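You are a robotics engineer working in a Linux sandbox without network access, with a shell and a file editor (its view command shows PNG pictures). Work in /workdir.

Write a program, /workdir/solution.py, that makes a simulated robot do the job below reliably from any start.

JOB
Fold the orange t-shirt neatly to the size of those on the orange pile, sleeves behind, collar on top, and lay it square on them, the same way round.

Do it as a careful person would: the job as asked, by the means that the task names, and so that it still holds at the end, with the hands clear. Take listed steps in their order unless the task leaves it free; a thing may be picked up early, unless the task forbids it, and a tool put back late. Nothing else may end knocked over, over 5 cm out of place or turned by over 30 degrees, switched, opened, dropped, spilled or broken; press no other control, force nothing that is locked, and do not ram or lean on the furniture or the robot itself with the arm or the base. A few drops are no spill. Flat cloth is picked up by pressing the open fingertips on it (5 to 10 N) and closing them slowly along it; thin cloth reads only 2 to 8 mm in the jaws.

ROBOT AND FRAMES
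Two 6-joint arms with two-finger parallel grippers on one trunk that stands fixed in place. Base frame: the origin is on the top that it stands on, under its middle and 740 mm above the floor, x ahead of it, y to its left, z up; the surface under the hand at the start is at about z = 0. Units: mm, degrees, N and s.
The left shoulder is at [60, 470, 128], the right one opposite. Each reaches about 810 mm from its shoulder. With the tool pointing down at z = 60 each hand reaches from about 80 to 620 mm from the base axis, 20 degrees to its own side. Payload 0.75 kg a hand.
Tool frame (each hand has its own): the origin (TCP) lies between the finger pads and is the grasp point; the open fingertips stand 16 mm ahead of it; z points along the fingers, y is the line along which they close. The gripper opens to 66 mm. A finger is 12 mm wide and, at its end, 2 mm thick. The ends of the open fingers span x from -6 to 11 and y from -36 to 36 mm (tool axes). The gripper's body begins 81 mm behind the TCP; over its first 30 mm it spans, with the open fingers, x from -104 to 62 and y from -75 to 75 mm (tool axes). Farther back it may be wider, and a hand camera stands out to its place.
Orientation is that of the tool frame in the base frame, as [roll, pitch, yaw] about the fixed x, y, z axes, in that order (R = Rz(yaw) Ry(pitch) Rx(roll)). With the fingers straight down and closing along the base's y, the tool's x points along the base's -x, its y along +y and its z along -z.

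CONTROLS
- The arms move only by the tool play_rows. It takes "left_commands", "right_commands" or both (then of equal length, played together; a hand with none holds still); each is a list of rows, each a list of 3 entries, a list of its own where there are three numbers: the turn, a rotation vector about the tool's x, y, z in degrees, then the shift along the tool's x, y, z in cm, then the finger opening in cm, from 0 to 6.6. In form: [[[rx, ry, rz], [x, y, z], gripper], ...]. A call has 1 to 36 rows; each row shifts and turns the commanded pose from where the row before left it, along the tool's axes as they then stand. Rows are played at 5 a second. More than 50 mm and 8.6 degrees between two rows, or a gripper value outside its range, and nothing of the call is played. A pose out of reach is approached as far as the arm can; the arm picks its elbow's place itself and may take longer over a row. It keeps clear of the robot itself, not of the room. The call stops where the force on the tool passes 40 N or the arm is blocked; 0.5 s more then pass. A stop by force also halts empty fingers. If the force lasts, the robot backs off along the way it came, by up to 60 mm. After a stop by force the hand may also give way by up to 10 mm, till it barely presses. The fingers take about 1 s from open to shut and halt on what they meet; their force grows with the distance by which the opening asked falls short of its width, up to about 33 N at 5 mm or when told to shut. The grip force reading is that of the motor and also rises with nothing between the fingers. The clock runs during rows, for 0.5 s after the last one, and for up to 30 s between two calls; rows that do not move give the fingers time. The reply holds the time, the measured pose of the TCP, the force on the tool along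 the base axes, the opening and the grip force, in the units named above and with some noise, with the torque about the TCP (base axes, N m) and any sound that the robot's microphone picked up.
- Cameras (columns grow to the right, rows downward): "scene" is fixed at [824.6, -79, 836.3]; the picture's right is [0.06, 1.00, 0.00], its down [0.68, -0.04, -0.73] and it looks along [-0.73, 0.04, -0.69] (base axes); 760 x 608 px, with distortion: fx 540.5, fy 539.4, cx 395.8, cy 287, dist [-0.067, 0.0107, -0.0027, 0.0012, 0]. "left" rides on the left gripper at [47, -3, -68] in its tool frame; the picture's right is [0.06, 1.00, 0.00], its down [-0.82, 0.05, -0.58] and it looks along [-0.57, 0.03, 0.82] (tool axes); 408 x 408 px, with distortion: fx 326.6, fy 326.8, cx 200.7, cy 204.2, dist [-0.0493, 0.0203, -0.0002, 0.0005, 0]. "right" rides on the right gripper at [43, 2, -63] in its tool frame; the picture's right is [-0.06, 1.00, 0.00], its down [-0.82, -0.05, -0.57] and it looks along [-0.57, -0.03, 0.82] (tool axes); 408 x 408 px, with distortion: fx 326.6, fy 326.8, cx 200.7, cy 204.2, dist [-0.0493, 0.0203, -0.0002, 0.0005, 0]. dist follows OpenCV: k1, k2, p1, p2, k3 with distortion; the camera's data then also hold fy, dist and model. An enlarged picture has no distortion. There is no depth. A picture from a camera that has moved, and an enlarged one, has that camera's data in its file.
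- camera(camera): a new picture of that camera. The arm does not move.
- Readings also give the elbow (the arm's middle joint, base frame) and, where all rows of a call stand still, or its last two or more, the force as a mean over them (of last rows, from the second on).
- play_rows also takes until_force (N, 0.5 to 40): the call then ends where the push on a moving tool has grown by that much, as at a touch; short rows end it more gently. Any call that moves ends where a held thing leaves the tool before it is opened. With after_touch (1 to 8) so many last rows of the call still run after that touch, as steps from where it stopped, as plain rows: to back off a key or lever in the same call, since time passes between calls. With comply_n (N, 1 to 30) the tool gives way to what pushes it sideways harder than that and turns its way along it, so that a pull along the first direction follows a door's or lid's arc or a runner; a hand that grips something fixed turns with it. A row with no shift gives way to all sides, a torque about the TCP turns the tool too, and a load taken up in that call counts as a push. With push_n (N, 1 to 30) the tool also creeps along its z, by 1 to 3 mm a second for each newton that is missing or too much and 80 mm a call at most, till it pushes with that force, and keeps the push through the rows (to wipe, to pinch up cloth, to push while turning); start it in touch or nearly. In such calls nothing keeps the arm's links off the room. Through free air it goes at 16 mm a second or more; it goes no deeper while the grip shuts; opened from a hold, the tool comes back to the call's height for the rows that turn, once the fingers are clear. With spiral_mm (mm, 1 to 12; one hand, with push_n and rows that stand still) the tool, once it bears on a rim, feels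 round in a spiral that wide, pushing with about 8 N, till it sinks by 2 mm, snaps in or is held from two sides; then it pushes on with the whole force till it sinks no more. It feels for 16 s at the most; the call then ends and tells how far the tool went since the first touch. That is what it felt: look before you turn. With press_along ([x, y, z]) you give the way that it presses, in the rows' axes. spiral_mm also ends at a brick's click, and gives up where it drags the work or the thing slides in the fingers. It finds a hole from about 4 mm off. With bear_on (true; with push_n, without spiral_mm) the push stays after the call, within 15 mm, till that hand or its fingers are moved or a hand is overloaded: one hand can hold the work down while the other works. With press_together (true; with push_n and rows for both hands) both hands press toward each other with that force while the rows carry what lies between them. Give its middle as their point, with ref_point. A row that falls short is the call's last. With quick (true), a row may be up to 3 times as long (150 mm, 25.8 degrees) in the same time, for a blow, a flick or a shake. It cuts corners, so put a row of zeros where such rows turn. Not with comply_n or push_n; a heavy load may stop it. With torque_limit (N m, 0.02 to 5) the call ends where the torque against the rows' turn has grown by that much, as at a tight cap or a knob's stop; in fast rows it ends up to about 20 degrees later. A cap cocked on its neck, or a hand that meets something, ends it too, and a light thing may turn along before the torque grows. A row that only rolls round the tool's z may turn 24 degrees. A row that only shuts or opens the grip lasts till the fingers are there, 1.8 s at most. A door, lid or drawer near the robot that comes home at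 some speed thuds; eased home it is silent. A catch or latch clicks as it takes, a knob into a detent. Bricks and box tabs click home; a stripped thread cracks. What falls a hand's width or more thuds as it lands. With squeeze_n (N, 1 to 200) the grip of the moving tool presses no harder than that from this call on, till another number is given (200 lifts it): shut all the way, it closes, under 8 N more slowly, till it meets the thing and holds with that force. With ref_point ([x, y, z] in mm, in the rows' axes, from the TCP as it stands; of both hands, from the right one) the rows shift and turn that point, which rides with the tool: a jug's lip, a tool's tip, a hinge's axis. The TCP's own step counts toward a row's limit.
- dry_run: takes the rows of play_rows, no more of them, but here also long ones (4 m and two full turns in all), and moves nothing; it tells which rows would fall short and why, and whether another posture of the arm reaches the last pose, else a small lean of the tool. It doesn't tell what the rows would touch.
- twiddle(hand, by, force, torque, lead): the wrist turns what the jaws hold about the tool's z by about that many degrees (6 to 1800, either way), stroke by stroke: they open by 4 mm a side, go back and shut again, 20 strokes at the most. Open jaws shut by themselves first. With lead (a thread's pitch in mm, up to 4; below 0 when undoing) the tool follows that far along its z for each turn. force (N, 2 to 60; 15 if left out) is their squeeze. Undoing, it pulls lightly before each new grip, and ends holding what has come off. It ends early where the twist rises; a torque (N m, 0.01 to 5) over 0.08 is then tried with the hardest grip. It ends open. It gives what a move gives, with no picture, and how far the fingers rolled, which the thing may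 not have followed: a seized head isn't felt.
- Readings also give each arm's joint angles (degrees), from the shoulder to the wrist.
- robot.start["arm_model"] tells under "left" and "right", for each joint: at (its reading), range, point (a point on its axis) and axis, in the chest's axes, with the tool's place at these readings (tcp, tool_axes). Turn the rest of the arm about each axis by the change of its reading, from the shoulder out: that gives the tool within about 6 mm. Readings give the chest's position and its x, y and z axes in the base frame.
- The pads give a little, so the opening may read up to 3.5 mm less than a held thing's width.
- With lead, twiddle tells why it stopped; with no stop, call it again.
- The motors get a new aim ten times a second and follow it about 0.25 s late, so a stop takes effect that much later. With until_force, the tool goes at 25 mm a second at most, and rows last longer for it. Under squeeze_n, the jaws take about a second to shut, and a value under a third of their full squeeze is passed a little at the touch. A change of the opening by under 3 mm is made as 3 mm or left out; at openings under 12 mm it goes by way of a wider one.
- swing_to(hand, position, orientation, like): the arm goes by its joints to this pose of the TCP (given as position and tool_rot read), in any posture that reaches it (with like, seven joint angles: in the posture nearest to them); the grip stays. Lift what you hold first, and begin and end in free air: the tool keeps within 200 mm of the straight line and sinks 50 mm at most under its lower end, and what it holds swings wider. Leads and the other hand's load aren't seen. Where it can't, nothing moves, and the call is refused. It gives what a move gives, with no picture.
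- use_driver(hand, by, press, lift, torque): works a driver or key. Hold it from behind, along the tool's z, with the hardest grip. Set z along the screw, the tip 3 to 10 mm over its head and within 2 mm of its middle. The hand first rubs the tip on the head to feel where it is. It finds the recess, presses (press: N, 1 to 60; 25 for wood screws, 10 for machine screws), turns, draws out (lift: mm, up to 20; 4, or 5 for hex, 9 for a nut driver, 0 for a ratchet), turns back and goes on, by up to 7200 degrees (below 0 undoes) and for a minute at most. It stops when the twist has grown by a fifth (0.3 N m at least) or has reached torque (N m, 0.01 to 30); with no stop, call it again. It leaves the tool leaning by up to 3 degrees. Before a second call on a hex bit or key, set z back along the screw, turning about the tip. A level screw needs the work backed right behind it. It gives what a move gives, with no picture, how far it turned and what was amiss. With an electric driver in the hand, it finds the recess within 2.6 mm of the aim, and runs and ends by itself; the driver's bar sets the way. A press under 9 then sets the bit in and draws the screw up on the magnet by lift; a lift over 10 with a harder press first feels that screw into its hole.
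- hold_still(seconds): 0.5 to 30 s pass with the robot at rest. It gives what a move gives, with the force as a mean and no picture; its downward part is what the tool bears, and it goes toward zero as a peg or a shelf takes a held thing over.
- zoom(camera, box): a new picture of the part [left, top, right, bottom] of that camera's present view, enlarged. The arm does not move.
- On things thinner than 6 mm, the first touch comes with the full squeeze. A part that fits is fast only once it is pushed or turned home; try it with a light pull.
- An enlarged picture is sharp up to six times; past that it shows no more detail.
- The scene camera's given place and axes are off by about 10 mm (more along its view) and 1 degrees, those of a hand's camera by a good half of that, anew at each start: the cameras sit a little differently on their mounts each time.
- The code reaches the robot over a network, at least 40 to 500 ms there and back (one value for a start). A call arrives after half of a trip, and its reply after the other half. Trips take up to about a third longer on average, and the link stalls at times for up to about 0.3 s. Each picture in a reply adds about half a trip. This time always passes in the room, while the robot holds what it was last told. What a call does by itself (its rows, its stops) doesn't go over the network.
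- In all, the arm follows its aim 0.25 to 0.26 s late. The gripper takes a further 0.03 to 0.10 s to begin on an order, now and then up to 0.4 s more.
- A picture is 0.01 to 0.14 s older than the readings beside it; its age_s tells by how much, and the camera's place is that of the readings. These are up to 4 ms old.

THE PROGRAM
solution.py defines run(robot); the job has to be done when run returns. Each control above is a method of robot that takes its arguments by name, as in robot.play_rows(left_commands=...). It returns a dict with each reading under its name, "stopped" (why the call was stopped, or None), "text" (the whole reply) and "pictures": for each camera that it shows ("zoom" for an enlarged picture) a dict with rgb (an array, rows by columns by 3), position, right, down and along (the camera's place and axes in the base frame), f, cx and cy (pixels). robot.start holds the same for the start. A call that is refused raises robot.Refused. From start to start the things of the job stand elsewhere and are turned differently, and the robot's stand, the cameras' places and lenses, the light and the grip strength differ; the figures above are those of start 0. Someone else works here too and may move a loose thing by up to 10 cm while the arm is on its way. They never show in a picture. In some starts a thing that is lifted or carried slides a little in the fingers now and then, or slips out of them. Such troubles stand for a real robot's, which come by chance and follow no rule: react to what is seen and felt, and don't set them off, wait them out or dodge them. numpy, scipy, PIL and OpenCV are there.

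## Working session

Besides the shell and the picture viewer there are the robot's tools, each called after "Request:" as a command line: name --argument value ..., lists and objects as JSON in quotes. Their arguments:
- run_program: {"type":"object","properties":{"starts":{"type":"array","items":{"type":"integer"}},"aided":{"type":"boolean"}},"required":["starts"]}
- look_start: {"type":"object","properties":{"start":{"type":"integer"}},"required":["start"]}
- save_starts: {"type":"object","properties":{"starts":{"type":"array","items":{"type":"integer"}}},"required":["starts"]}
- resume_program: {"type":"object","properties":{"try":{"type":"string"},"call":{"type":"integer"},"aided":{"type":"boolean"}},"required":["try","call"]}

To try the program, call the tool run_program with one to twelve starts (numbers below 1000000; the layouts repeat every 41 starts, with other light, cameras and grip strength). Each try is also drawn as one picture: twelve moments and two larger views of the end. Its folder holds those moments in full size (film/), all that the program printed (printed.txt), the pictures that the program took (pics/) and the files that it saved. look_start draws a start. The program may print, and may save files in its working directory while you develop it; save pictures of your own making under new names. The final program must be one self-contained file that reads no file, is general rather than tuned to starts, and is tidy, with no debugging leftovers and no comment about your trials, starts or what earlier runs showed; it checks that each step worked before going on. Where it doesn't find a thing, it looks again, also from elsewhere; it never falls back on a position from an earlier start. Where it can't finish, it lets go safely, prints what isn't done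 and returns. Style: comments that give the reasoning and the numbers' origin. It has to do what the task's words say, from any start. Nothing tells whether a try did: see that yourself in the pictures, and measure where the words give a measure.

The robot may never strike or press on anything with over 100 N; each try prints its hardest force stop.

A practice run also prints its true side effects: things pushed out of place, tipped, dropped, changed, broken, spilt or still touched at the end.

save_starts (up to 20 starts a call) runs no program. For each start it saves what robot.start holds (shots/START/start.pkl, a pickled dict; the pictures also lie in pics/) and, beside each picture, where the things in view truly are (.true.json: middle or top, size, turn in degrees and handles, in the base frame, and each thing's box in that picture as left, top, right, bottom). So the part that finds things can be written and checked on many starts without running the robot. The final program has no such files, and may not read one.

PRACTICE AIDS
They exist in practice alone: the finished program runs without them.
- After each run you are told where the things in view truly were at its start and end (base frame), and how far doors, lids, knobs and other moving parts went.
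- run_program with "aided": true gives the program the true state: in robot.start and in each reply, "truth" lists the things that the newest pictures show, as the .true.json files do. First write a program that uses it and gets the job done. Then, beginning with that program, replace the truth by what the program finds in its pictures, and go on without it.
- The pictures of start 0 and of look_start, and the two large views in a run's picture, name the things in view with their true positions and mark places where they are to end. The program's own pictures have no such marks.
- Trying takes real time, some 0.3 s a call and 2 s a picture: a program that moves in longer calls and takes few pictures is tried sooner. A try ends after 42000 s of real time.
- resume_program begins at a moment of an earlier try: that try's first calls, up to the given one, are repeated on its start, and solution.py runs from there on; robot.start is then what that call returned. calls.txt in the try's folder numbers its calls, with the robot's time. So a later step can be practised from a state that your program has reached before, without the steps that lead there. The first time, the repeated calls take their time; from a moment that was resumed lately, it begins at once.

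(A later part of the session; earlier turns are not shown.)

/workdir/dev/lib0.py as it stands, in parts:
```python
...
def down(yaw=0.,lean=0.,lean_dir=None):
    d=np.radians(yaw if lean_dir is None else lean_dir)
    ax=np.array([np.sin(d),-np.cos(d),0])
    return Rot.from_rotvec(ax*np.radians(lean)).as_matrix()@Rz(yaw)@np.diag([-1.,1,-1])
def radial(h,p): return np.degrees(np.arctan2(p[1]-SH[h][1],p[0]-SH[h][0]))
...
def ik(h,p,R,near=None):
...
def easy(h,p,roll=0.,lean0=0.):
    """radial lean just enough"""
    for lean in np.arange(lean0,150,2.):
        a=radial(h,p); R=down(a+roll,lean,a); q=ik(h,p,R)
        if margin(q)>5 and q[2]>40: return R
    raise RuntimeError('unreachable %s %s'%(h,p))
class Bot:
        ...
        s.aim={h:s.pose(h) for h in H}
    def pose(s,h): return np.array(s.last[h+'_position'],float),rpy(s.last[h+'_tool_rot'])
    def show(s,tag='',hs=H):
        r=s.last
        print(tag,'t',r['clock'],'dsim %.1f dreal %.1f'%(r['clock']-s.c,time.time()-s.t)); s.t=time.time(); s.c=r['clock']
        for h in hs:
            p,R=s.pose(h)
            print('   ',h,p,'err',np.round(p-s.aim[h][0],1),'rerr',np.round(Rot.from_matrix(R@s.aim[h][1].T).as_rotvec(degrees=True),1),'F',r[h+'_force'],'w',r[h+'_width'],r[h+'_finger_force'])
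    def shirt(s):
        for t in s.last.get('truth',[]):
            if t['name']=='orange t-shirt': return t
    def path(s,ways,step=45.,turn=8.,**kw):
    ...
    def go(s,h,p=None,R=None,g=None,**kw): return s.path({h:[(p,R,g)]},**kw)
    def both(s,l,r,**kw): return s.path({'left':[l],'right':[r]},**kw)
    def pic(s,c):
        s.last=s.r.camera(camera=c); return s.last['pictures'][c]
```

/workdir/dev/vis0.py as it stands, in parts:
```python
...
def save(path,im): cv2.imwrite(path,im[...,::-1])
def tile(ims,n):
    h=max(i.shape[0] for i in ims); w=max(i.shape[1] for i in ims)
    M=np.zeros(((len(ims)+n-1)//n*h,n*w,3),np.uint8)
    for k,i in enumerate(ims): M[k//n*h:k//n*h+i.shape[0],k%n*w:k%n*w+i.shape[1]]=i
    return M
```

Request:
run_program --starts '[11,18,21,17]' --aided true

```text
start 11: the program ran to its end; ended at 12 s after 6 calls; force stops 0; side effects: club tee is still touched; picture: runs/005_start11/film.png
truly, at the start (base frame, mm): orange t-shirt middle [423.0, -30.0, 28.0], its own corners (two of the hem, then the upper outer ends) [[484.0, -54.0, 2.0], [464.0, 36.0, 2.0], [437.0, 66.0, 1.0], [459.0, -116.0, 1.0]], the middle of its top edge [326.0, 0.0, 2.0], 21% lying open; folded orange t-shirt middle [316.0, 475.0, 31.0], turned 63.0 degrees; folded orange t-shirt middle [323.0, 476.0, 10.0], turned 61.0 degrees
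truly, at the end (base frame, mm): orange t-shirt middle [334.0, -164.0, 638.0], its own corners (two of the hem, then the upper outer ends) [[395.0, -141.0, 610.0], [321.0, -83.0, 570.0], [309.0, -154.0, 434.0], [322.0, -184.0, 710.0]], the middle of its top edge [364.0, -106.0, 549.0], 11% lying open; folded orange t-shirt middle [316.0, 475.0, 31.0], turned 63.0 degrees; folded orange t-shirt middle [323.0, 476.0, 10.0], turned 61.0 degrees
wall 1798805134.9600806
up t 1.8 dsim 1.8 dreal 1.1
    left [331.5 329.3 277.9] err [ 1.5 -0.7 -2.1] rerr [-0.5  0.2  0.2] F [4.6, -3.2, 2.6] w 66.1 0.1
    right [ 331.5 -329.9  280.2] err [1.5 0.1 0.2] rerr [ 0.6  0.1 -0.4] F [4.6, 2.6, 3.1] w 66.1 0.0
over t 3.8 dsim 2.0 dreal 1.1
    right [ 452.6 -112.8   99.8] err [-2.8 -5.4 -0.2] rerr [-0.4  0.2 -0.1] F [-7.8, -6.4, -2.2] w 66.1 0.0
near t 4.9 dsim 1.1 dreal 5.3
    right [ 460.3 -104.    23.2] err [4.9 3.4 5.2] rerr [ 0.3 -0.7  0.1] F [0.1, 0.4, 4.5] w 66.1 0.2
shut t 7.5 dsim 2.6 dreal 38.1
    right [455.2 -96.1  21.4] err [-0.2 11.3  3.4] rerr [ 1.2 -0.9  0.9] F [2.1, 3.6, 9.9] w 8.1 25.2
lift t 12.0 dsim 4.5 dreal 93.4
    right [ 305.5 -194.9  711.3] err [ 5.5  5.1 -8.7] rerr [-1.7  0.9 -0.8] F [-1.3, -2.6, -8.3] w 8.1 24.9
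{'name': 'orange t-shirt', 'centre': [334.0, -164.0, 638.0], 'corners': [[256.0, -175.0, 513.0], [358.0, -246.0, 699.0], [409.0, -161.0, 679.0], [330.0, -79.0, 594.0]], 'top_z': 748.0, 'own_corners': [[392.0, -143.0, 608.0], [319.0, -84.0, 569.0], [309.0, -151.0, 433.0], [322.0, -185.0, 710.0]], 'lies_open': 0.11, 'neck': [362.0, -107.0, 548.0]}
wall 1798805278.0749545

start 18: the program ran to its end; ended at 13 s after 6 calls; force stops 0; side effects: club tee is still touched; picture: runs/005_start18/film.png
truly, at the start (base frame, mm): orange t-shirt middle [292.0, 37.0, 28.0], its own corners (two of the hem, then the upper outer ends) [[343.0, -4.0, 2.0], [352.0, 87.0, 2.0], [335.0, 124.0, 1.0], [299.0, -56.0, 1.0]], the middle of its top edge [209.0, 96.0, 2.0], 21% lying open; folded orange t-shirt middle [330.0, 406.0, 31.0], turned 88.0 degrees; folded orange t-shirt middle [332.0, 416.0, 10.0], turned 85.0 degrees
truly, at the end (base frame, mm): orange t-shirt middle [342.0, -154.0, 643.0], its own corners (two of the hem, then the upper outer ends) [[398.0, -152.0, 605.0], [332.0, -55.0, 590.0], [309.0, -144.0, 448.0], [341.0, -211.0, 688.0]], the middle of its top edge [380.0, -102.0, 549.0], 11% lying open; folded orange t-shirt middle [330.0, 406.0, 31.0], turned 88.0 degrees; folded orange t-shirt middle [332.0, 416.0, 10.0], turned 85.0 degrees
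wall 1798805135.501494
up t 1.7 dsim 1.7 dreal 1.0
    left [330.7 328.3 278.3] err [ 0.7 -1.7 -1.7] rerr [-0.3  0.3  0.1] F [5.6, -2.8, 3.9] w 65.9 0.1
    right [ 331.6 -329.7  278.6] err [ 1.6  0.3 -1.4] rerr [ 0.3  0.2 -0.3] F [5.3, 3.7, 4.4] w 65.9 0.1
over t 4.1 dsim 2.4 dreal 1.4
    right [295.2 -51.2 100.8] err [-3.1 -4.5  0.8] rerr [-0.6 -0.2 -0.3] F [-4.1, -7.8, -1.5] w 65.9 0.0
near t 5.5 dsim 1.4 dreal 11.1
    right [301.5 -37.8  25. ] err [ 3.2  8.9 17. ] rerr [ 1.6 -0.9  0.8] F [0.8, -0.3, 16.4] w 65.5 0.0
shut t 7.9 dsim 2.4 dreal 41.8
    right [296.4 -32.9  23.1] err [-1.9 13.8 15.1] rerr [ 2.3 -0.9  1.3] F [-1.0, 1.8, 12.7] w 7.0 18.4
lift t 12.4 dsim 4.5 dreal 108.2
    right [ 311.  -189.9  706.7] err [ 11.   10.1 -13.3] rerr [-2.5  1.4 -0.6] F [-1.2, -3.0, -7.4] w 6.6 16.9
{'name': 'orange t-shirt', 'centre': [341.0, -154.0, 643.0], 'corners': [[278.0, -136.0, 520.0], [359.0, -239.0, 701.0], [420.0, -155.0, 676.0], [317.0, -48.0, 604.0]], 'top_z': 747.0, 'own_corners': [[398.0, -151.0, 605.0], [329.0, -52.0, 591.0], [307.0, -139.0, 448.0], [341.0, -211.0, 688.0]], 'lies_open': 0.11, 'neck': [380.0, -101.0, 549.0]}
wall 1798805305.7873182

start 21: the program ran to its end; ended at 12 s after 6 calls; force stops 0; side effects: club tee is still touched; picture: runs/005_start21/film.png
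truly, at the start (base frame, mm): orange t-shirt middle [334.0, 33.0, 28.0], its own corners (two of the hem, then the upper outer ends) [[399.0, 24.0, 2.0], [359.0, 107.0, 2.0], [325.0, 130.0, 1.0], [389.0, -42.0, 1.0]], the middle of its top edge [233.0, 40.0, 2.0], 21% lying open; folded orange t-shirt middle [373.0, 440.0, 31.0], turned 87.0 degrees; folded orange t-shirt middle [375.0, 452.0, 10.0], turned 84.0 degrees
truly, at the end (base frame, mm): orange t-shirt middle [339.0, -158.0, 632.0], its own corners (two of the hem, then the upper outer ends) [[404.0, -149.0, 604.0], [310.0, -92.0, 558.0], [301.0, -150.0, 427.0], [326.0, -179.0, 707.0]], the middle of its top edge [368.0, -99.0, 539.0], 10% lying open; folded orange t-shirt middle [373.0, 440.0, 31.0], turned 87.0 degrees; folded orange t-shirt middle [375.0, 452.0, 10.0], turned 84.0 degrees
wall 1798805135.6604357
up t 1.7 dsim 1.7 dreal 1.0
    left [333.1 328.4 278.9] err [ 3.1 -1.6 -1.1] rerr [-0.3  0.1  0.3] F [5.7, -3.6, 3.6] w 66.0 0.1
    right [ 331.5 -330.9  279.6] err [ 1.5 -0.9 -0.4] rerr [ 0.6  0.2 -0.3] F [5.1, 1.7, 2.7] w 66.0 0.1
over t 3.9 dsim 2.2 dreal 1.3
    right [381.8 -38.   98.1] err [-1.7 -3.5 -1.9] rerr [-0.8 -0.2 -0.1] F [-6.1, -9.0, -2.6] w 66.0 0.1
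near t 5.1 dsim 1.2 dreal 9.8
    right [386.8 -28.9  22.4] err [ 3.3  5.6 14.4] rerr [ 1.1 -0.9  0.1] F [2.4, 3.1, 14.8] w 65.7 0.0
shut t 7.2 dsim 2.1 dreal 34.8
    right [378.8 -20.6  23. ] err [-4.7 13.9 15. ] rerr [ 2.  -0.8  1.3] F [-2.4, -0.3, 12.2] w 8.4 24.0
lift t 11.6 dsim 4.4 dreal 90.5
    right [ 309.3 -192.8  708.3] err [  9.3   7.2 -11.7] rerr [-2.   1.2 -1.1] F [-1.9, -3.7, -8.0] w 8.1 23.1
{'name': 'orange t-shirt', 'centre': [338.0, -158.0, 632.0], 'corners': [[268.0, -195.0, 505.0], [363.0, -241.0, 708.0], [410.0, -125.0, 687.0], [321.0, -82.0, 573.0]], 'top_z': 743.0, 'own_corners': [[404.0, -148.0, 603.0], [309.0, -91.0, 559.0], [297.0, -154.0, 426.0], [326.0, -179.0, 707.0]], 'lies_open': 0.11, 'neck': [369.0, -95.0, 540.0]}
wall 1798805276.8552055

start 17: the program ran to its end; ended at 12 s after 6 calls; force stops 0; side effects: club tee is still touched; picture: runs/005_start17/film.png
truly, at the start (base frame, mm): orange t-shirt middle [365.0, -132.0, 28.0], its own corners (two of the hem, then the upper outer ends) [[416.0, -173.0, 2.0], [425.0, -82.0, 2.0], [408.0, -45.0, 1.0], [373.0, -225.0, 1.0]], the middle of its top edge [282.0, -73.0, 2.0], 20% lying open; folded orange t-shirt middle [305.0, 309.0, 31.0], turned 116.0 degrees; folded orange t-shirt middle [303.0, 320.0, 10.0], turned 113.0 degrees
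truly, at the end (base frame, mm): orange t-shirt middle [340.0, -170.0, 637.0], its own corners (two of the hem, then the upper outer ends) [[397.0, -152.0, 603.0], [279.0, -100.0, 567.0], [319.0, -174.0, 438.0], [319.0, -191.0, 710.0]], the middle of its top edge [364.0, -109.0, 544.0], 10% lying open; folded orange t-shirt middle [305.0, 309.0, 31.0], turned 116.0 degrees; folded orange t-shirt middle [303.0, 320.0, 10.0], turned 113.0 degrees
wall 1798805135.6470442
up t 2.0 dsim 2.0 dreal 1.2
    left [330.7 329.2 280.1] err [ 0.7 -0.8  0.1] rerr [-0.5 -0.1  0.3] F [3.8, -2.5, 2.9] w 66.0 0.0
    right [ 333.3 -330.1  280.1] err [ 3.3 -0.1  0.1] rerr [-0.2 -0.3 -0.7] F [4.5, 2.7, 2.8] w 66.0 0.1
over t 3.7 dsim 1.7 dreal 1.0
    right [ 368.3 -215.2  103.1] err [-3.9  0.5  3.1] rerr [ 0.4 -0.6 -0.1] F [0.7, 1.4, 2.9] w 66.0 0.1
near t 4.8 dsim 1.1 dreal 6.0
    right [ 371.7 -213.7   21.3] err [-0.5  2.   3.3] rerr [-0.  -0.1  0.5] F [0.4, 1.0, 4.7] w 66.0 0.1
shut t 7.4 dsim 2.6 dreal 37.4
    right [ 369.1 -209.7   20.1] err [-3.1  6.   2.1] rerr [0.6 0.1 1. ] F [-2.4, 0.6, 7.4] w 7.6 18.2
lift t 11.9 dsim 4.5 dreal 92.1
    right [ 303.3 -194.2  708.9] err [  3.3   5.8 -11.1] rerr [-1.8  0.7 -0.7] F [-1.3, -3.3, -10.0] w 7.4 16.8
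{'name': 'orange t-shirt', 'centre': [339.0, -170.0, 637.0], 'corners': [[286.0, -215.0, 521.0], [378.0, -240.0, 700.0], [403.0, -137.0, 676.0], [280.0, -97.0, 575.0]], 'top_z': 743.0, 'own_corners': [[395.0, -152.0, 601.0], [277.0, -103.0, 566.0], [315.0, -173.0, 438.0], [319.0, -191.0, 709.0]], 'lies_open': 0.1, 'neck': [362.0, -110.0, 542.0]}
wall 1798805278.829762
```

```bash
cat /tmp/load.txt | cut -d' ' -f1 | tr '\n' ' '; cd /workdir/runs; grep wall */printed.txt
```

```text
0.02 0.02 0.02 0.01 0.01 0.01 0.01 0.01 0.00 0.00 0.00 0.00 0.00 0.00 0.00 0.00 0.00 0.00 0.00 0.00 0.00 0.00 0.00 005_start11/printed.txt:wall 1798805134.9600806
005_start11/printed.txt:wall 1798805278.0749545
005_start17/printed.txt:wall 1798805135.6470442
005_start17/printed.txt:wall 1798805278.829762
005_start18/printed.txt:wall 1798805135.501494
005_start18/printed.txt:wall 1798805305.7873182
005_start21/printed.txt:wall 1798805135.6604357
005_start21/printed.txt:wall 1798805276.8552055
```

```bash
cd /workdir/dev
python3 -c "
from vis0 import *
import glob
ims=[cv2.imread(sorted(glob.glob(f'../runs/005_start{i}/film.png'))[-1])[600:,:,::-1] for i in (11,18,21,17)]
save('/tmp/m.png',cv2.resize(tile(ims,2),None,fx=.7,fy=.7))
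"
```

```text
(no output)
```

View /tmp/m.png

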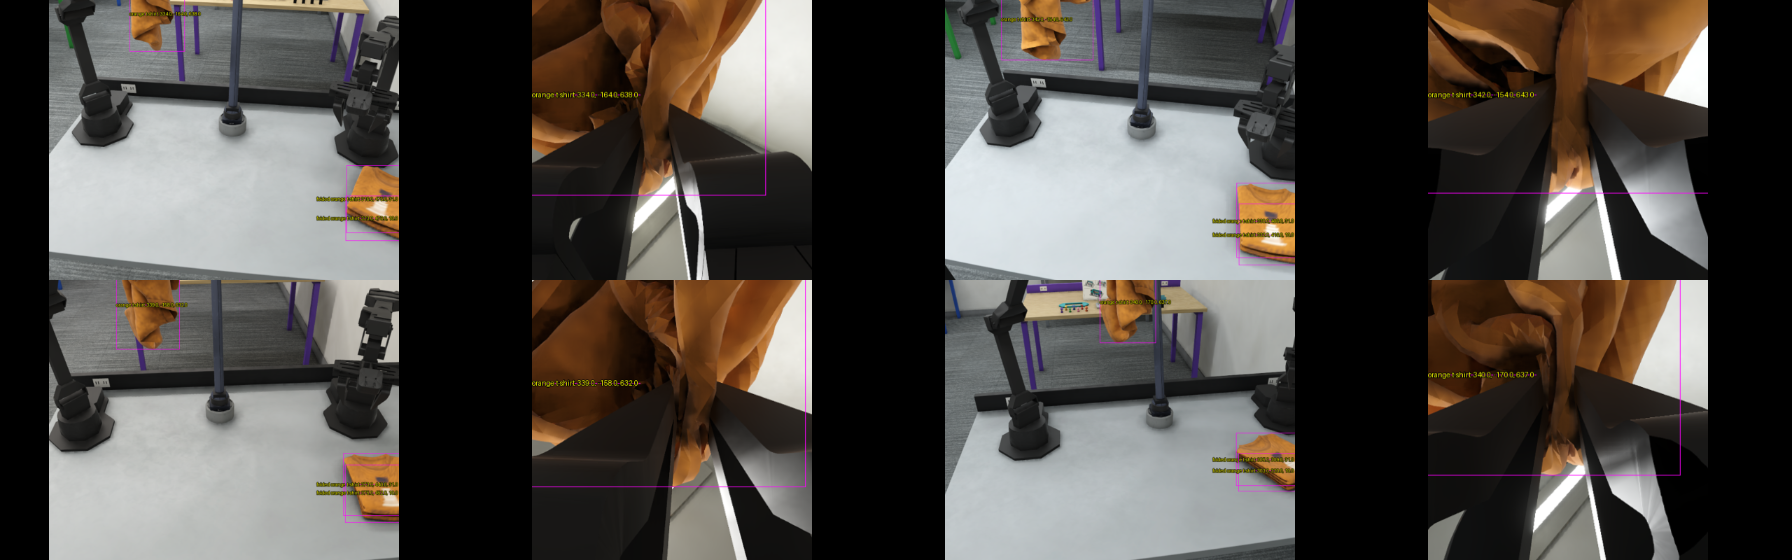

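```bash
cd /workdir/dev; cat > e3.py <<'E'
def orange(rgb):
    f=cv2.GaussianBlur(rgb,(0,0),1.0).astype(np.float32); r,g,b=f[...,0],f[...,1],f[...,2]
    return ((r-b)>0.36*(r+b)+6)&(g>0.42*r)&(g<0.82*r)
def rays(c,uv):
    uv=np.asarray(uv,np.float64).reshape(-1,1,2)
    K=np.array([[c['f'],0,c['cx']],[0,c.get('fy',c['f']),c['cy']],[0,0,1]])
    n=cv2.undistortPoints(uv,K,np.array(c.get('dist',np.zeros(5)),float))[:,0]
    return n[:,:1]*c['right']+n[:,1:]*c['down']+c['along']
def tip_bearing(c,xy):
    m=orange(c['rgb']).astype(np.uint8); m=cv2.morphologyEx(m,cv2.MORPH_OPEN,np.ones((3,3)))
    n,lab,st,_=cv2.connectedComponentsWithStats(m)
    o=c['position']; a=np.r_[xy-o[:2],0]; D=np.linalg.norm(a); a/=D; s=np.array([-a[1],a[0],0])
    best=None
    for k in range(1,n):
        if st[k,4]<200: continue
        v,u=np.nonzero(lab==k); d=rays(c,np.c_[u,v]); P=o+d*(D/(d@a))[:,None]
        lat=(P-o)@s; keep=np.abs(lat)<170
        if keep.sum()<100: continue
        P=P[keep]
        if best is None or P[:,2].max()>best[:,2].max(): best=P
    z=best[:,2].min(); band=best[best[:,2]<z+25]
    return o,band.mean(0),z
def other(h): return 'left' if h=='right' else 'right'
def regrasp(b,hold):
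    h=other(hold); top=b.pose(hold)[0]; xy=top[:2].copy(); a=radial(h,xy); u=np.array([np.cos(np.radians(a)),np.sin(np.radians(a)),0])
    c=b.pic(h); o1,p1,z=tip_bearing(c,xy); print('view1',p1.round(),z,b.shirt())
    a2=a+(25 if h=='left' else -25)*-1
    R=down(a2,60); u2=np.array([np.cos(np.radians(a2)),np.sin(np.radians(a2)),0])
    b.go(h,np.r_[p1[:2],max(z,70)+30]-110*u2,R); b.show('pre',[h])
    c2=b.pic(h); o2,p2,z2=tip_bearing(c2,p1[:2])
    A=np.c_[(p1-o1)[:2],-(p2-o2)[:2]]; t=np.linalg.solve(A,(o2-o1)[:2]); q=(o1+t[0]*(p1-o1))[:2]
    _,p3,z3=tip_bearing(c2,q); print('view2',p2.round(),z2,'cross',q.round(),p3.round(),z3,b.shirt())
    T=np.r_[p3[:2],z3+22]
    b.path({h:[(T-60*u2,R,None),(T+12*R[:,2],R,None)]}); b.pic(h)
    b.go(h,g=0); b.show('shut',[h])
def hang(h): p=np.array([290,90 if h=='left' else -90,700.]); return p,easy(h,p),None
def watch(h):
    xy=hang(other(h))[0]; a=radial(h,xy); u=np.array([np.cos(np.radians(a)),np.sin(np.radians(a)),0])
    return np.r_[xy[:2],220]-200*u,down(a,56),6.6
def swap(b,hold):
    h=other(hold); sg=1 if h=='left' else -1
    p=np.array([300,sg*170,480.]); q=np.array([300,-sg*170,480.])
    b.path({h:[(p,easy(h,p,0,60),None)],hold:[(q,easy(hold,q,0,60),None)]}); b.pic('scene'); print(b.shirt())
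    b.go(hold,g=6.6)
    w=watch(hold); q2=np.array([260,-sg*300,400.])
    b.path({h:[(p+[0,0,100],easy(h,p+[0,0,100]),None),hang(h)],hold:[(q2,easy(hold,q2,0,40),None),w]}); b.show('swapped')
def run(robot):
    b=Bot(robot); t=b.shirt()
    b.both(([330,330,280],down(-20),None),([330,-330,280],down(20),None))
    xy=np.array(t['corners'][0][:2]); d=np.array(t['centre'][:2])-xy; d/=np.linalg.norm(d); xy=xy+12*d
    h='right' if xy[1]<0 else 'left'
    yaw=np.degrees(np.arctan2(d[1],d[0])); a=radial(h,xy); yaw=a+(yaw-a+90)%180-90
    b.go(h,[*xy,100],down(yaw)); b.pic(h); b.go(h,[*xy,12],down(yaw)); b.go(h,g=0); b.show('shut',[h])
    p=np.array([300,xy[1]/2,260.]); o=other(h)
    b.path({h:[(p,easy(h,p),None),hang(h)],o:[(None,None,None),(None,None,None)]}); b.path({o:[watch(o)]}); b.show('lift')
    for k in range(3):
        regrasp(b,h)
        if k<2: swap(b,h); h=other(h)
    p=np.array([330,250,480.]); q=p*[1,-1,1]
    b.both((p,easy('left',p,0,40),None),(q,easy('right',q,0,40),None)); b.pic('scene'); print(b.shirt()); b.show('end')
E
cat lib0.py e3.py > ../solution.py; python3 -c "
import sys; sys.path.insert(0,'..')
from solution import *
for h in H: 
    print(ik(h,*hang(h)[:2]).round(), ik(h,*watch(h)[:2]).round(), watch(h)[0])
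"
```

```text
[-59.  -1.  41.   0.  38.   0.] [-68. -19. 129.  -0.  15.   0.] [214.0162292   95.00396368 220.        ]
[59. -1. 41. -0. 38. -0.] [ 68. -19. 129.   0.  15.  -0.] [214.0162292  -95.00396368 220.        ]
```

Request:
run_program --starts '[11,18,21,17,8,12,33,19,6,38,0,35]' --aided true

```text
start 11: the program crashed; ended at 30 s after 18 calls; force stops 0; side effects: none; picture: runs/006_start11/film.png
truly, at the start (base frame, mm): orange t-shirt middle [423.0, -30.0, 28.0], its own corners (two of the hem, then the upper outer ends) [[484.0, -54.0, 2.0], [464.0, 36.0, 2.0], [437.0, 66.0, 1.0], [459.0, -116.0, 1.0]], the middle of its top edge [326.0, 0.0, 2.0], 21% lying open; folded orange t-shirt middle [316.0, 475.0, 31.0], turned 63.0 degrees; folded orange t-shirt middle [323.0, 476.0, 10.0], turned 61.0 degrees
truly, at the end (base frame, mm): orange t-shirt middle [317.0, 74.0, 23.0], its own corners (two of the hem, then the upper outer ends) [[296.0, 0.0, 2.0], [373.0, -6.0, 2.0], [410.0, 207.0, 10.0], [219.0, 67.0, 2.0]], the middle of its top edge [299.0, 166.0, 13.0], 25% lying open; folded orange t-shirt middle [316.0, 475.0, 31.0], turned 63.0 degrees; folded orange t-shirt middle [323.0, 476.0, 10.0], turned 61.0 degrees
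left [291.8  87.4 693.1] err [ 1.8 -2.6 -6.9] rerr [1.5 0.5 0.5] F [-2.0, 0.6, -2.3] w 2.6 33.2
    right [214.1 -98.4 221.2] err [ 0.1 -3.4  1.2] rerr [-0.3 -0.7 -0.1] F [0.6, 0.1, 2.7] w 66.1 0.0
view1 [330.  71. 327.] 311.96218331346415 {'name': 'orange t-shirt', 'centre': [308.0, 62.0, 540.0], 'corners': [[226.0, 52.0, 531.0], [303.0, -22.0, 389.0], [374.0, 71.0, 532.0], [331.0, 132.0, 550.0]], 'top_z': 717.0, 'own_corners': [[314.0, 57.0, 329.0], [345.0, 24.0, 367.0], [297.0, 103.0, 552.0], [243.0, 25.0, 466.0]], 'lies_open': 0.11, 'neck': [285.0, 82.0, 679.0]}
pre t 15.8 dsim 1.9 dreal 23.8
    right [333.5 -38.5 335.4] err [-1.6  0.7 -6.6] rerr [-0.4  0.4  0.2] F [-5.0, -4.1, -2.9] w 66.1 0.1
view2 [258.  69. 426.] 411.0918174623419 cross [286.  -1.] [326.  14. 334.] 317.9464395655249 {'name': 'orange t-shirt', 'centre': [308.0, 61.0, 540.0], 'corners': [[227.0, 52.0, 531.0], [304.0, -22.0, 390.0], [375.0, 70.0, 532.0], [331.0, 132.0, 550.0]], 'top_z': 718.0, 'own_corners': [[315.0, 56.0, 329.0], [345.0, 23.0, 367.0], [297.0, 103.0, 552.0], [244.0, 25.0, 466.0]], 'lies_open': 0.11, 'neck': [285.0, 82.0, 679.0]}
shut t 23.1 dsim 7.3 dreal 80.7
    right [325.8  26.5 336.4] err [2.  1.5 1.4] rerr [ 0.2  0.  -0.4] F [-3.3, -3.6, -0.6] w 0.0 0.4
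{'name': 'orange t-shirt', 'centre': [327.0, 211.0, 321.0], 'corners': [[258.0, 150.0, 308.0], [321.0, 135.0, 431.0], [397.0, 305.0, 153.0], [359.0, 334.0, 208.0]], 'top_z': 501.0, 'own_corners': [[337.0, 306.0, 133.0], [372.0, 267.0, 155.0], [278.0, 225.0, 340.0], [289.0, 175.0, 231.0]], 'lies_open': 0.13, 'neck': [288.0, 164.0, 461.0]}
swapped t 29.8 dsim 6.7 dreal 43.2
    left [217.2  95.5 227.1] err [3.2 0.5 7.1] rerr [-0.5 -0.7  0.7] F [0.3, -0.4, 2.0] w 66.1 0.0
    right [287.2 -94.9 705.6] err [-2.8 -4.9  5.6] rerr [ 0.5 -0.3 -0. ] F [-0.7, -2.2, -3.1] w 0.0 0.1
Traceback (most recent call last):
  File "solution.py", line 140, in run
    regrasp(b,h)
    ~~~~~~~^^^^^
  File "solution.py", line 109, in regrasp
    c=b.pic(h); o1,p1,z=tip_bearing(c,xy); print('view1',p1.round(),z,b.shirt())
                        ~~~~~~~~~~~^^^^^^
  File "solution.py", line 104, in tip_bearing
    z=best[:,2].min(); band=best[best[:,2]<z+25]
      ~~~~^^^^^
TypeError: 'NoneType' object is not subscriptable

start 18: the program ran to its end; ended at 50 s after 35 calls; force stops 0; side effects: club tee is still touched; picture: runs/006_start18/film.png
truly, at the start (base frame, mm): orange t-shirt middle [292.0, 37.0, 28.0], its own corners (two of the hem, then the upper outer ends) [[343.0, -4.0, 2.0], [352.0, 87.0, 2.0], [335.0, 124.0, 1.0], [299.0, -56.0, 1.0]], the middle of its top edge [209.0, 96.0, 2.0], 21% lying open; folded orange t-shirt middle [330.0, 406.0, 31.0], turned 88.0 degrees; folded orange t-shirt middle [332.0, 416.0, 10.0], turned 85.0 degrees
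truly, at the end (base frame, mm): orange t-shirt middle [336.0, 37.0, 458.0], its own corners (two of the hem, then the upper outer ends) [[334.0, -236.0, 476.0], [303.0, -59.0, 366.0], [376.0, 114.0, 386.0], [355.0, 27.0, 326.0]], the middle of its top edge [343.0, 224.0, 471.0], 19% lying open
.0, -77.0, 675.0], [265.0, -93.0, 705.0], [359.0, -41.0, 393.0], [360.0, -97.0, 391.0]], 'lies_open': 0.12, 'neck': [310.0, -40.0, 330.0]}
shut t 34.5 dsim 4.6 dreal 49.1
    left [329.9 -31.3 348. ] err [ 0.1 -0.4  0.5] rerr [-0.2  0.1  0. ] F [-2.5, 2.6, 0.6] w 3.1 22.7
{'name': 'orange t-shirt', 'centre': [305.0, 32.0, 419.0], 'corners': [[294.0, -176.0, 484.0], [322.0, -159.0, 459.0], [349.0, 153.0, 456.0], [287.0, 177.0, 491.0]], 'top_z': 514.0, 'own_corners': [[313.0, -138.0, 438.0], [284.0, -155.0, 483.0], [343.0, 125.0, 371.0], [337.0, 98.0, 266.0]], 'lies_open': 0.22, 'neck': [313.0, 145.0, 470.0]}
swapped t 41.4 dsim 6.9 dreal 70.9
    left [286.8  95.8 705. ] err [-3.2  5.8  5. ] rerr [-0.2 -0.   0.4] F [-3.2, 4.7, -9.9] w 3.1 23.0
    right [217.8 -98.  225.9] err [ 3.8 -3.   5.9] rerr [ 0.  -0.4 -0.6] F [-0.1, 0.5, 1.9] w 65.9 0.0
view1 [301.  90. 378.] 362.8258441543804 {'name': 'orange t-shirt', 'centre': [273.0, 62.0, 567.0], 'corners': [[210.0, 45.0, 397.0], [314.0, -4.0, 625.0], [334.0, 88.0, 606.0], [208.0, 111.0, 381.0]], 'top_z': 740.0, 'own_corners': [[280.0, 45.0, 334.0], [234.0, 22.0, 390.0], [336.0, 54.0, 616.0], [335.0, 67.0, 511.0]], 'lies_open': 0.1, 'neck': [288.0, 72.0, 721.0]}
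pre t 43.5 dsim 2.1 dreal 22.2
    right [303.1 -20.9 385. ] err [-3.9 -1.4 -7.8] rerr [-0.6  0.2  0.3] F [-5.2, -4.2, -4.0] w 65.9 0.1
view2 [271.  90. 310.] 295.4633718257413 cross [279.  43.] [279.  43. 330.] 315.71760138495586 {'name': 'orange t-shirt', 'centre': [274.0, 67.0, 567.0], 'corners': [[213.0, 56.0, 395.0], [309.0, -6.0, 622.0], [331.0, 90.0, 606.0], [211.0, 127.0, 382.0]], 'top_z': 740.0, 'own_corners': [[285.0, 61.0, 333.0], [238.0, 35.0, 388.0], [337.0, 58.0, 616.0], [333.0, 69.0, 512.0]], 'lies_open': 0.09, 'neck': [288.0, 72.0, 722.0]}
shut t 47.4 dsim 3.9 dreal 40.2
    right [281.3  56.4 333.5] err [1.6 1.4 0.8] rerr [-0.1 -0.4  0. ] F [-3.7, -4.8, 0.1] w 0.8 22.9
{'name': 'orange t-shirt', 'centre': [333.0, 37.0, 458.0], 'corners': [[316.0, -251.0, 493.0], [324.0, -246.0, 498.0], [360.0, 226.0, 472.0], [308.0, 249.0, 470.0]], 'top_z': 514.0, 'own_corners': [[334.0, -236.0, 476.0], [285.0, -60.0, 369.0], [375.0, 114.0, 386.0], [339.0, 28.0, 326.0]], 'lies_open': 0.21, 'neck': [343.0, 224.0, 471.0]}
end t 49.9 dsim 2.5 dreal 27.8
    left [326.7 240.2 483.2] err [-3.3 -9.8  3.2] rerr [-1.4 -0.3 -1.7] F [1.5, -6.2, 2.7] w 3.1 23.7
    right [ 322.6 -241.7  475.7] err [-7.4  8.3 -4.3] rerr [0.9 1.  1.9] F [-3.9, 2.5, -7.0] w 0.8 23.1

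start 21: the program ran to its end; ended at 54 s after 35 calls; force stops 0; side effects: club tee is still touched; picture: runs/006_start21/film.png
truly, at the start (base frame, mm): orange t-shirt middle [334.0, 33.0, 28.0], its own corners (two of the hem, then the upper outer ends) [[399.0, 24.0, 2.0], [359.0, 107.0, 2.0], [325.0, 130.0, 1.0], [389.0, -42.0, 1.0]], the middle of its top edge [233.0, 40.0, 2.0], 21% lying open; folded orange t-shirt middle [373.0, 440.0, 31.0], turned 87.0 degrees; folded orange t-shirt middle [375.0, 452.0, 10.0], turned 84.0 degrees
truly, at the end (base frame, mm): orange t-shirt middle [347.0, 250.0, 208.0], its own corners (two of the hem, then the upper outer ends) [[366.0, 253.0, 134.0], [302.0, 159.0, 2.0], [349.0, 340.0, 23.0], [339.0, 238.0, 465.0]], the middle of its top edge [283.0, 244.0, 249.0], 16% lying open
9.0, 391.0]}
!! left hand out of reach, approached as far as the arm can row 3 (row 3: the arm is stretched; short by 8.0 mm and 0.0 degrees)
shut t 39.1 dsim 3.8 dreal 41.3
    left [ 251.5 -136.7  395.6] err [0.  0.1 1.4] rerr [ 0.1 -0.1 -0. ] F [-0.2, 2.6, 0.6] w 1.9 31.9
{'name': 'orange t-shirt', 'centre': [300.0, -40.0, 390.0], 'corners': [[288.0, 153.0, 473.0], [271.0, -198.0, 519.0], [323.0, -188.0, 518.0], [325.0, 162.0, 469.0]], 'top_z': 533.0, 'own_corners': [[291.0, -168.0, 419.0], [305.0, -165.0, 491.0], [303.0, -142.0, 184.0], [313.0, 153.0, 463.0]], 'lies_open': 0.17, 'neck': [300.0, 97.0, 260.0]}
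swapped t 46.5 dsim 7.4 dreal 58.5
    left [291.6  93.9 696.8] err [ 1.6  3.9 -3.2] rerr [0.3 0.2 0.8] F [-2.6, 5.3, -9.1] w 1.9 31.7
    right [220.  -99.4 221.8] err [ 6.  -4.4  1.8] rerr [-0.1 -0.7 -1. ] F [1.3, 0.4, 2.5] w 66.0 0.1
view1 [294.  93. 231.] 215.299215025259 {'name': 'orange t-shirt', 'centre': [314.0, 63.0, 442.0], 'corners': [[253.0, 5.0, 219.0], [388.0, -30.0, 312.0], [386.0, 105.0, 253.0], [241.0, 112.0, 430.0]], 'top_z': 713.0, 'own_corners': [[325.0, 50.0, 370.0], [261.0, 11.0, 213.0], [358.0, 112.0, 249.0], [305.0, 72.0, 700.0]], 'lies_open': 0.14, 'neck': [253.0, 94.0, 480.0]}
pre t 48.3 dsim 1.8 dreal 9.7
    right [295.5 -15.7 238.8] err [-3.5  1.2 -6.5] rerr [-0.4  0.5  0.6] F [-4.7, -4.5, -1.3] w 66.0 0.1
view2 [246.  92. 223.] 209.20182840345234 cross [265.  22.] [270.  24. 233.] 218.16929182536353 {'name': 'orange t-shirt', 'centre': [311.0, 75.0, 442.0], 'corners': [[233.0, 122.0, 320.0], [253.0, 37.0, 217.0], [384.0, -13.0, 308.0], [381.0, 124.0, 254.0]], 'top_z': 714.0, 'own_corners': [[319.0, 63.0, 369.0], [261.0, 42.0, 211.0], [353.0, 132.0, 251.0], [305.0, 72.0, 700.0]], 'lies_open': 0.13, 'neck': [250.0, 102.0, 482.0]}
shut t 51.4 dsim 3.1 dreal 16.0
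    right [275.8  32.8 236.2] err [1.9 1.1 0.9] rerr [-0.2 -0.1 -0.4] F [-3.8, -5.1, 1.1] w 0.0 24.0
{'name': 'orange t-shirt', 'centre': [347.0, 248.0, 208.0], 'corners': [[260.0, 258.0, 201.0], [304.0, 145.0, 3.0], [443.0, 209.0, 67.0], [381.0, 340.0, 24.0]], 'top_z': 485.0, 'own_corners': [[367.0, 249.0, 134.0], [302.0, 157.0, 2.0], [353.0, 333.0, 21.0], [339.0, 238.0, 465.0]], 'lies_open': 0.16, 'neck': [281.0, 246.0, 250.0]}
end t 53.8 dsim 2.4 dreal 13.8
    left [326.8 247.9 486.1] err [-3.2 -2.1  6.1] rerr [-1.2 -0.5 -0.2] F [1.2, -1.8, 3.8] w 1.9 31.8
    right [ 324.2 -251.9  480.7] err [-5.8 -1.9  0.7] rerr [0.8 0.1 1. ] F [-3.5, -2.3, -6.6] w 0.0 24.1

start 17: the program ran to its end; ended at 52 s after 35 calls; force stops 0; side effects: club tee is still touched; picture: runs/006_start17/film.png
truly, at the start (base frame, mm): orange t-shirt middle [365.0, -132.0, 28.0], its own corners (two of the hem, then the upper outer ends) [[416.0, -173.0, 2.0], [425.0, -82.0, 2.0], [408.0, -45.0, 1.0], [373.0, -225.0, 1.0]], the middle of its top edge [282.0, -73.0, 2.0], 20% lying open; folded orange t-shirt middle [305.0, 309.0, 31.0], turned 116.0 degrees; folded orange t-shirt middle [303.0, 320.0, 10.0], turned 113.0 degrees
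truly, at the end (base frame, mm): orange t-shirt middle [330.0, 13.0, 412.0], its own corners (two of the hem, then the upper outer ends) [[289.0, 272.0, 484.0], [358.0, 55.0, 337.0], [316.0, -260.0, 483.0], [331.0, 138.0, 213.0]], the middle of its top edge [322.0, -111.0, 292.0], 15% lying open
495.0], [335.0, 74.0, 283.0], [192.0, 136.0, 449.0]], 'lies_open': 0.11, 'neck': [254.0, 105.0, 351.0]}
shut t 36.2 dsim 3.7 dreal 38.6
    right [333.7 106.  278.9] err [0.9 0.9 0.8] rerr [-0.1 -0.3 -0. ] F [-5.8, -9.4, -0.3] w 0.9 33.3
{'name': 'orange t-shirt', 'centre': [281.0, 15.0, 378.0], 'corners': [[274.0, 202.0, 504.0], [281.0, -195.0, 474.0], [318.0, -173.0, 463.0], [320.0, 165.0, 488.0]], 'top_z': 533.0, 'own_corners': [[278.0, 188.0, 481.0], [311.0, 61.0, 273.0], [290.0, -186.0, 462.0], [244.0, 136.0, 235.0]], 'lies_open': 0.26, 'neck': [314.0, -83.0, 269.0]}
swapped t 43.5 dsim 7.3 dreal 76.1
    left [218.7  99.1 226.5] err [4.7 4.1 6.5] rerr [-0.1 -0.5  0.7] F [-0.5, -0.5, 3.1] w 65.8 0.1
    right [293.1 -96.9 704.3] err [ 3.1 -6.9  4.3] rerr [ 0.2  0.1 -0.7] F [-3.5, -5.4, -10.5] w 0.9 32.5
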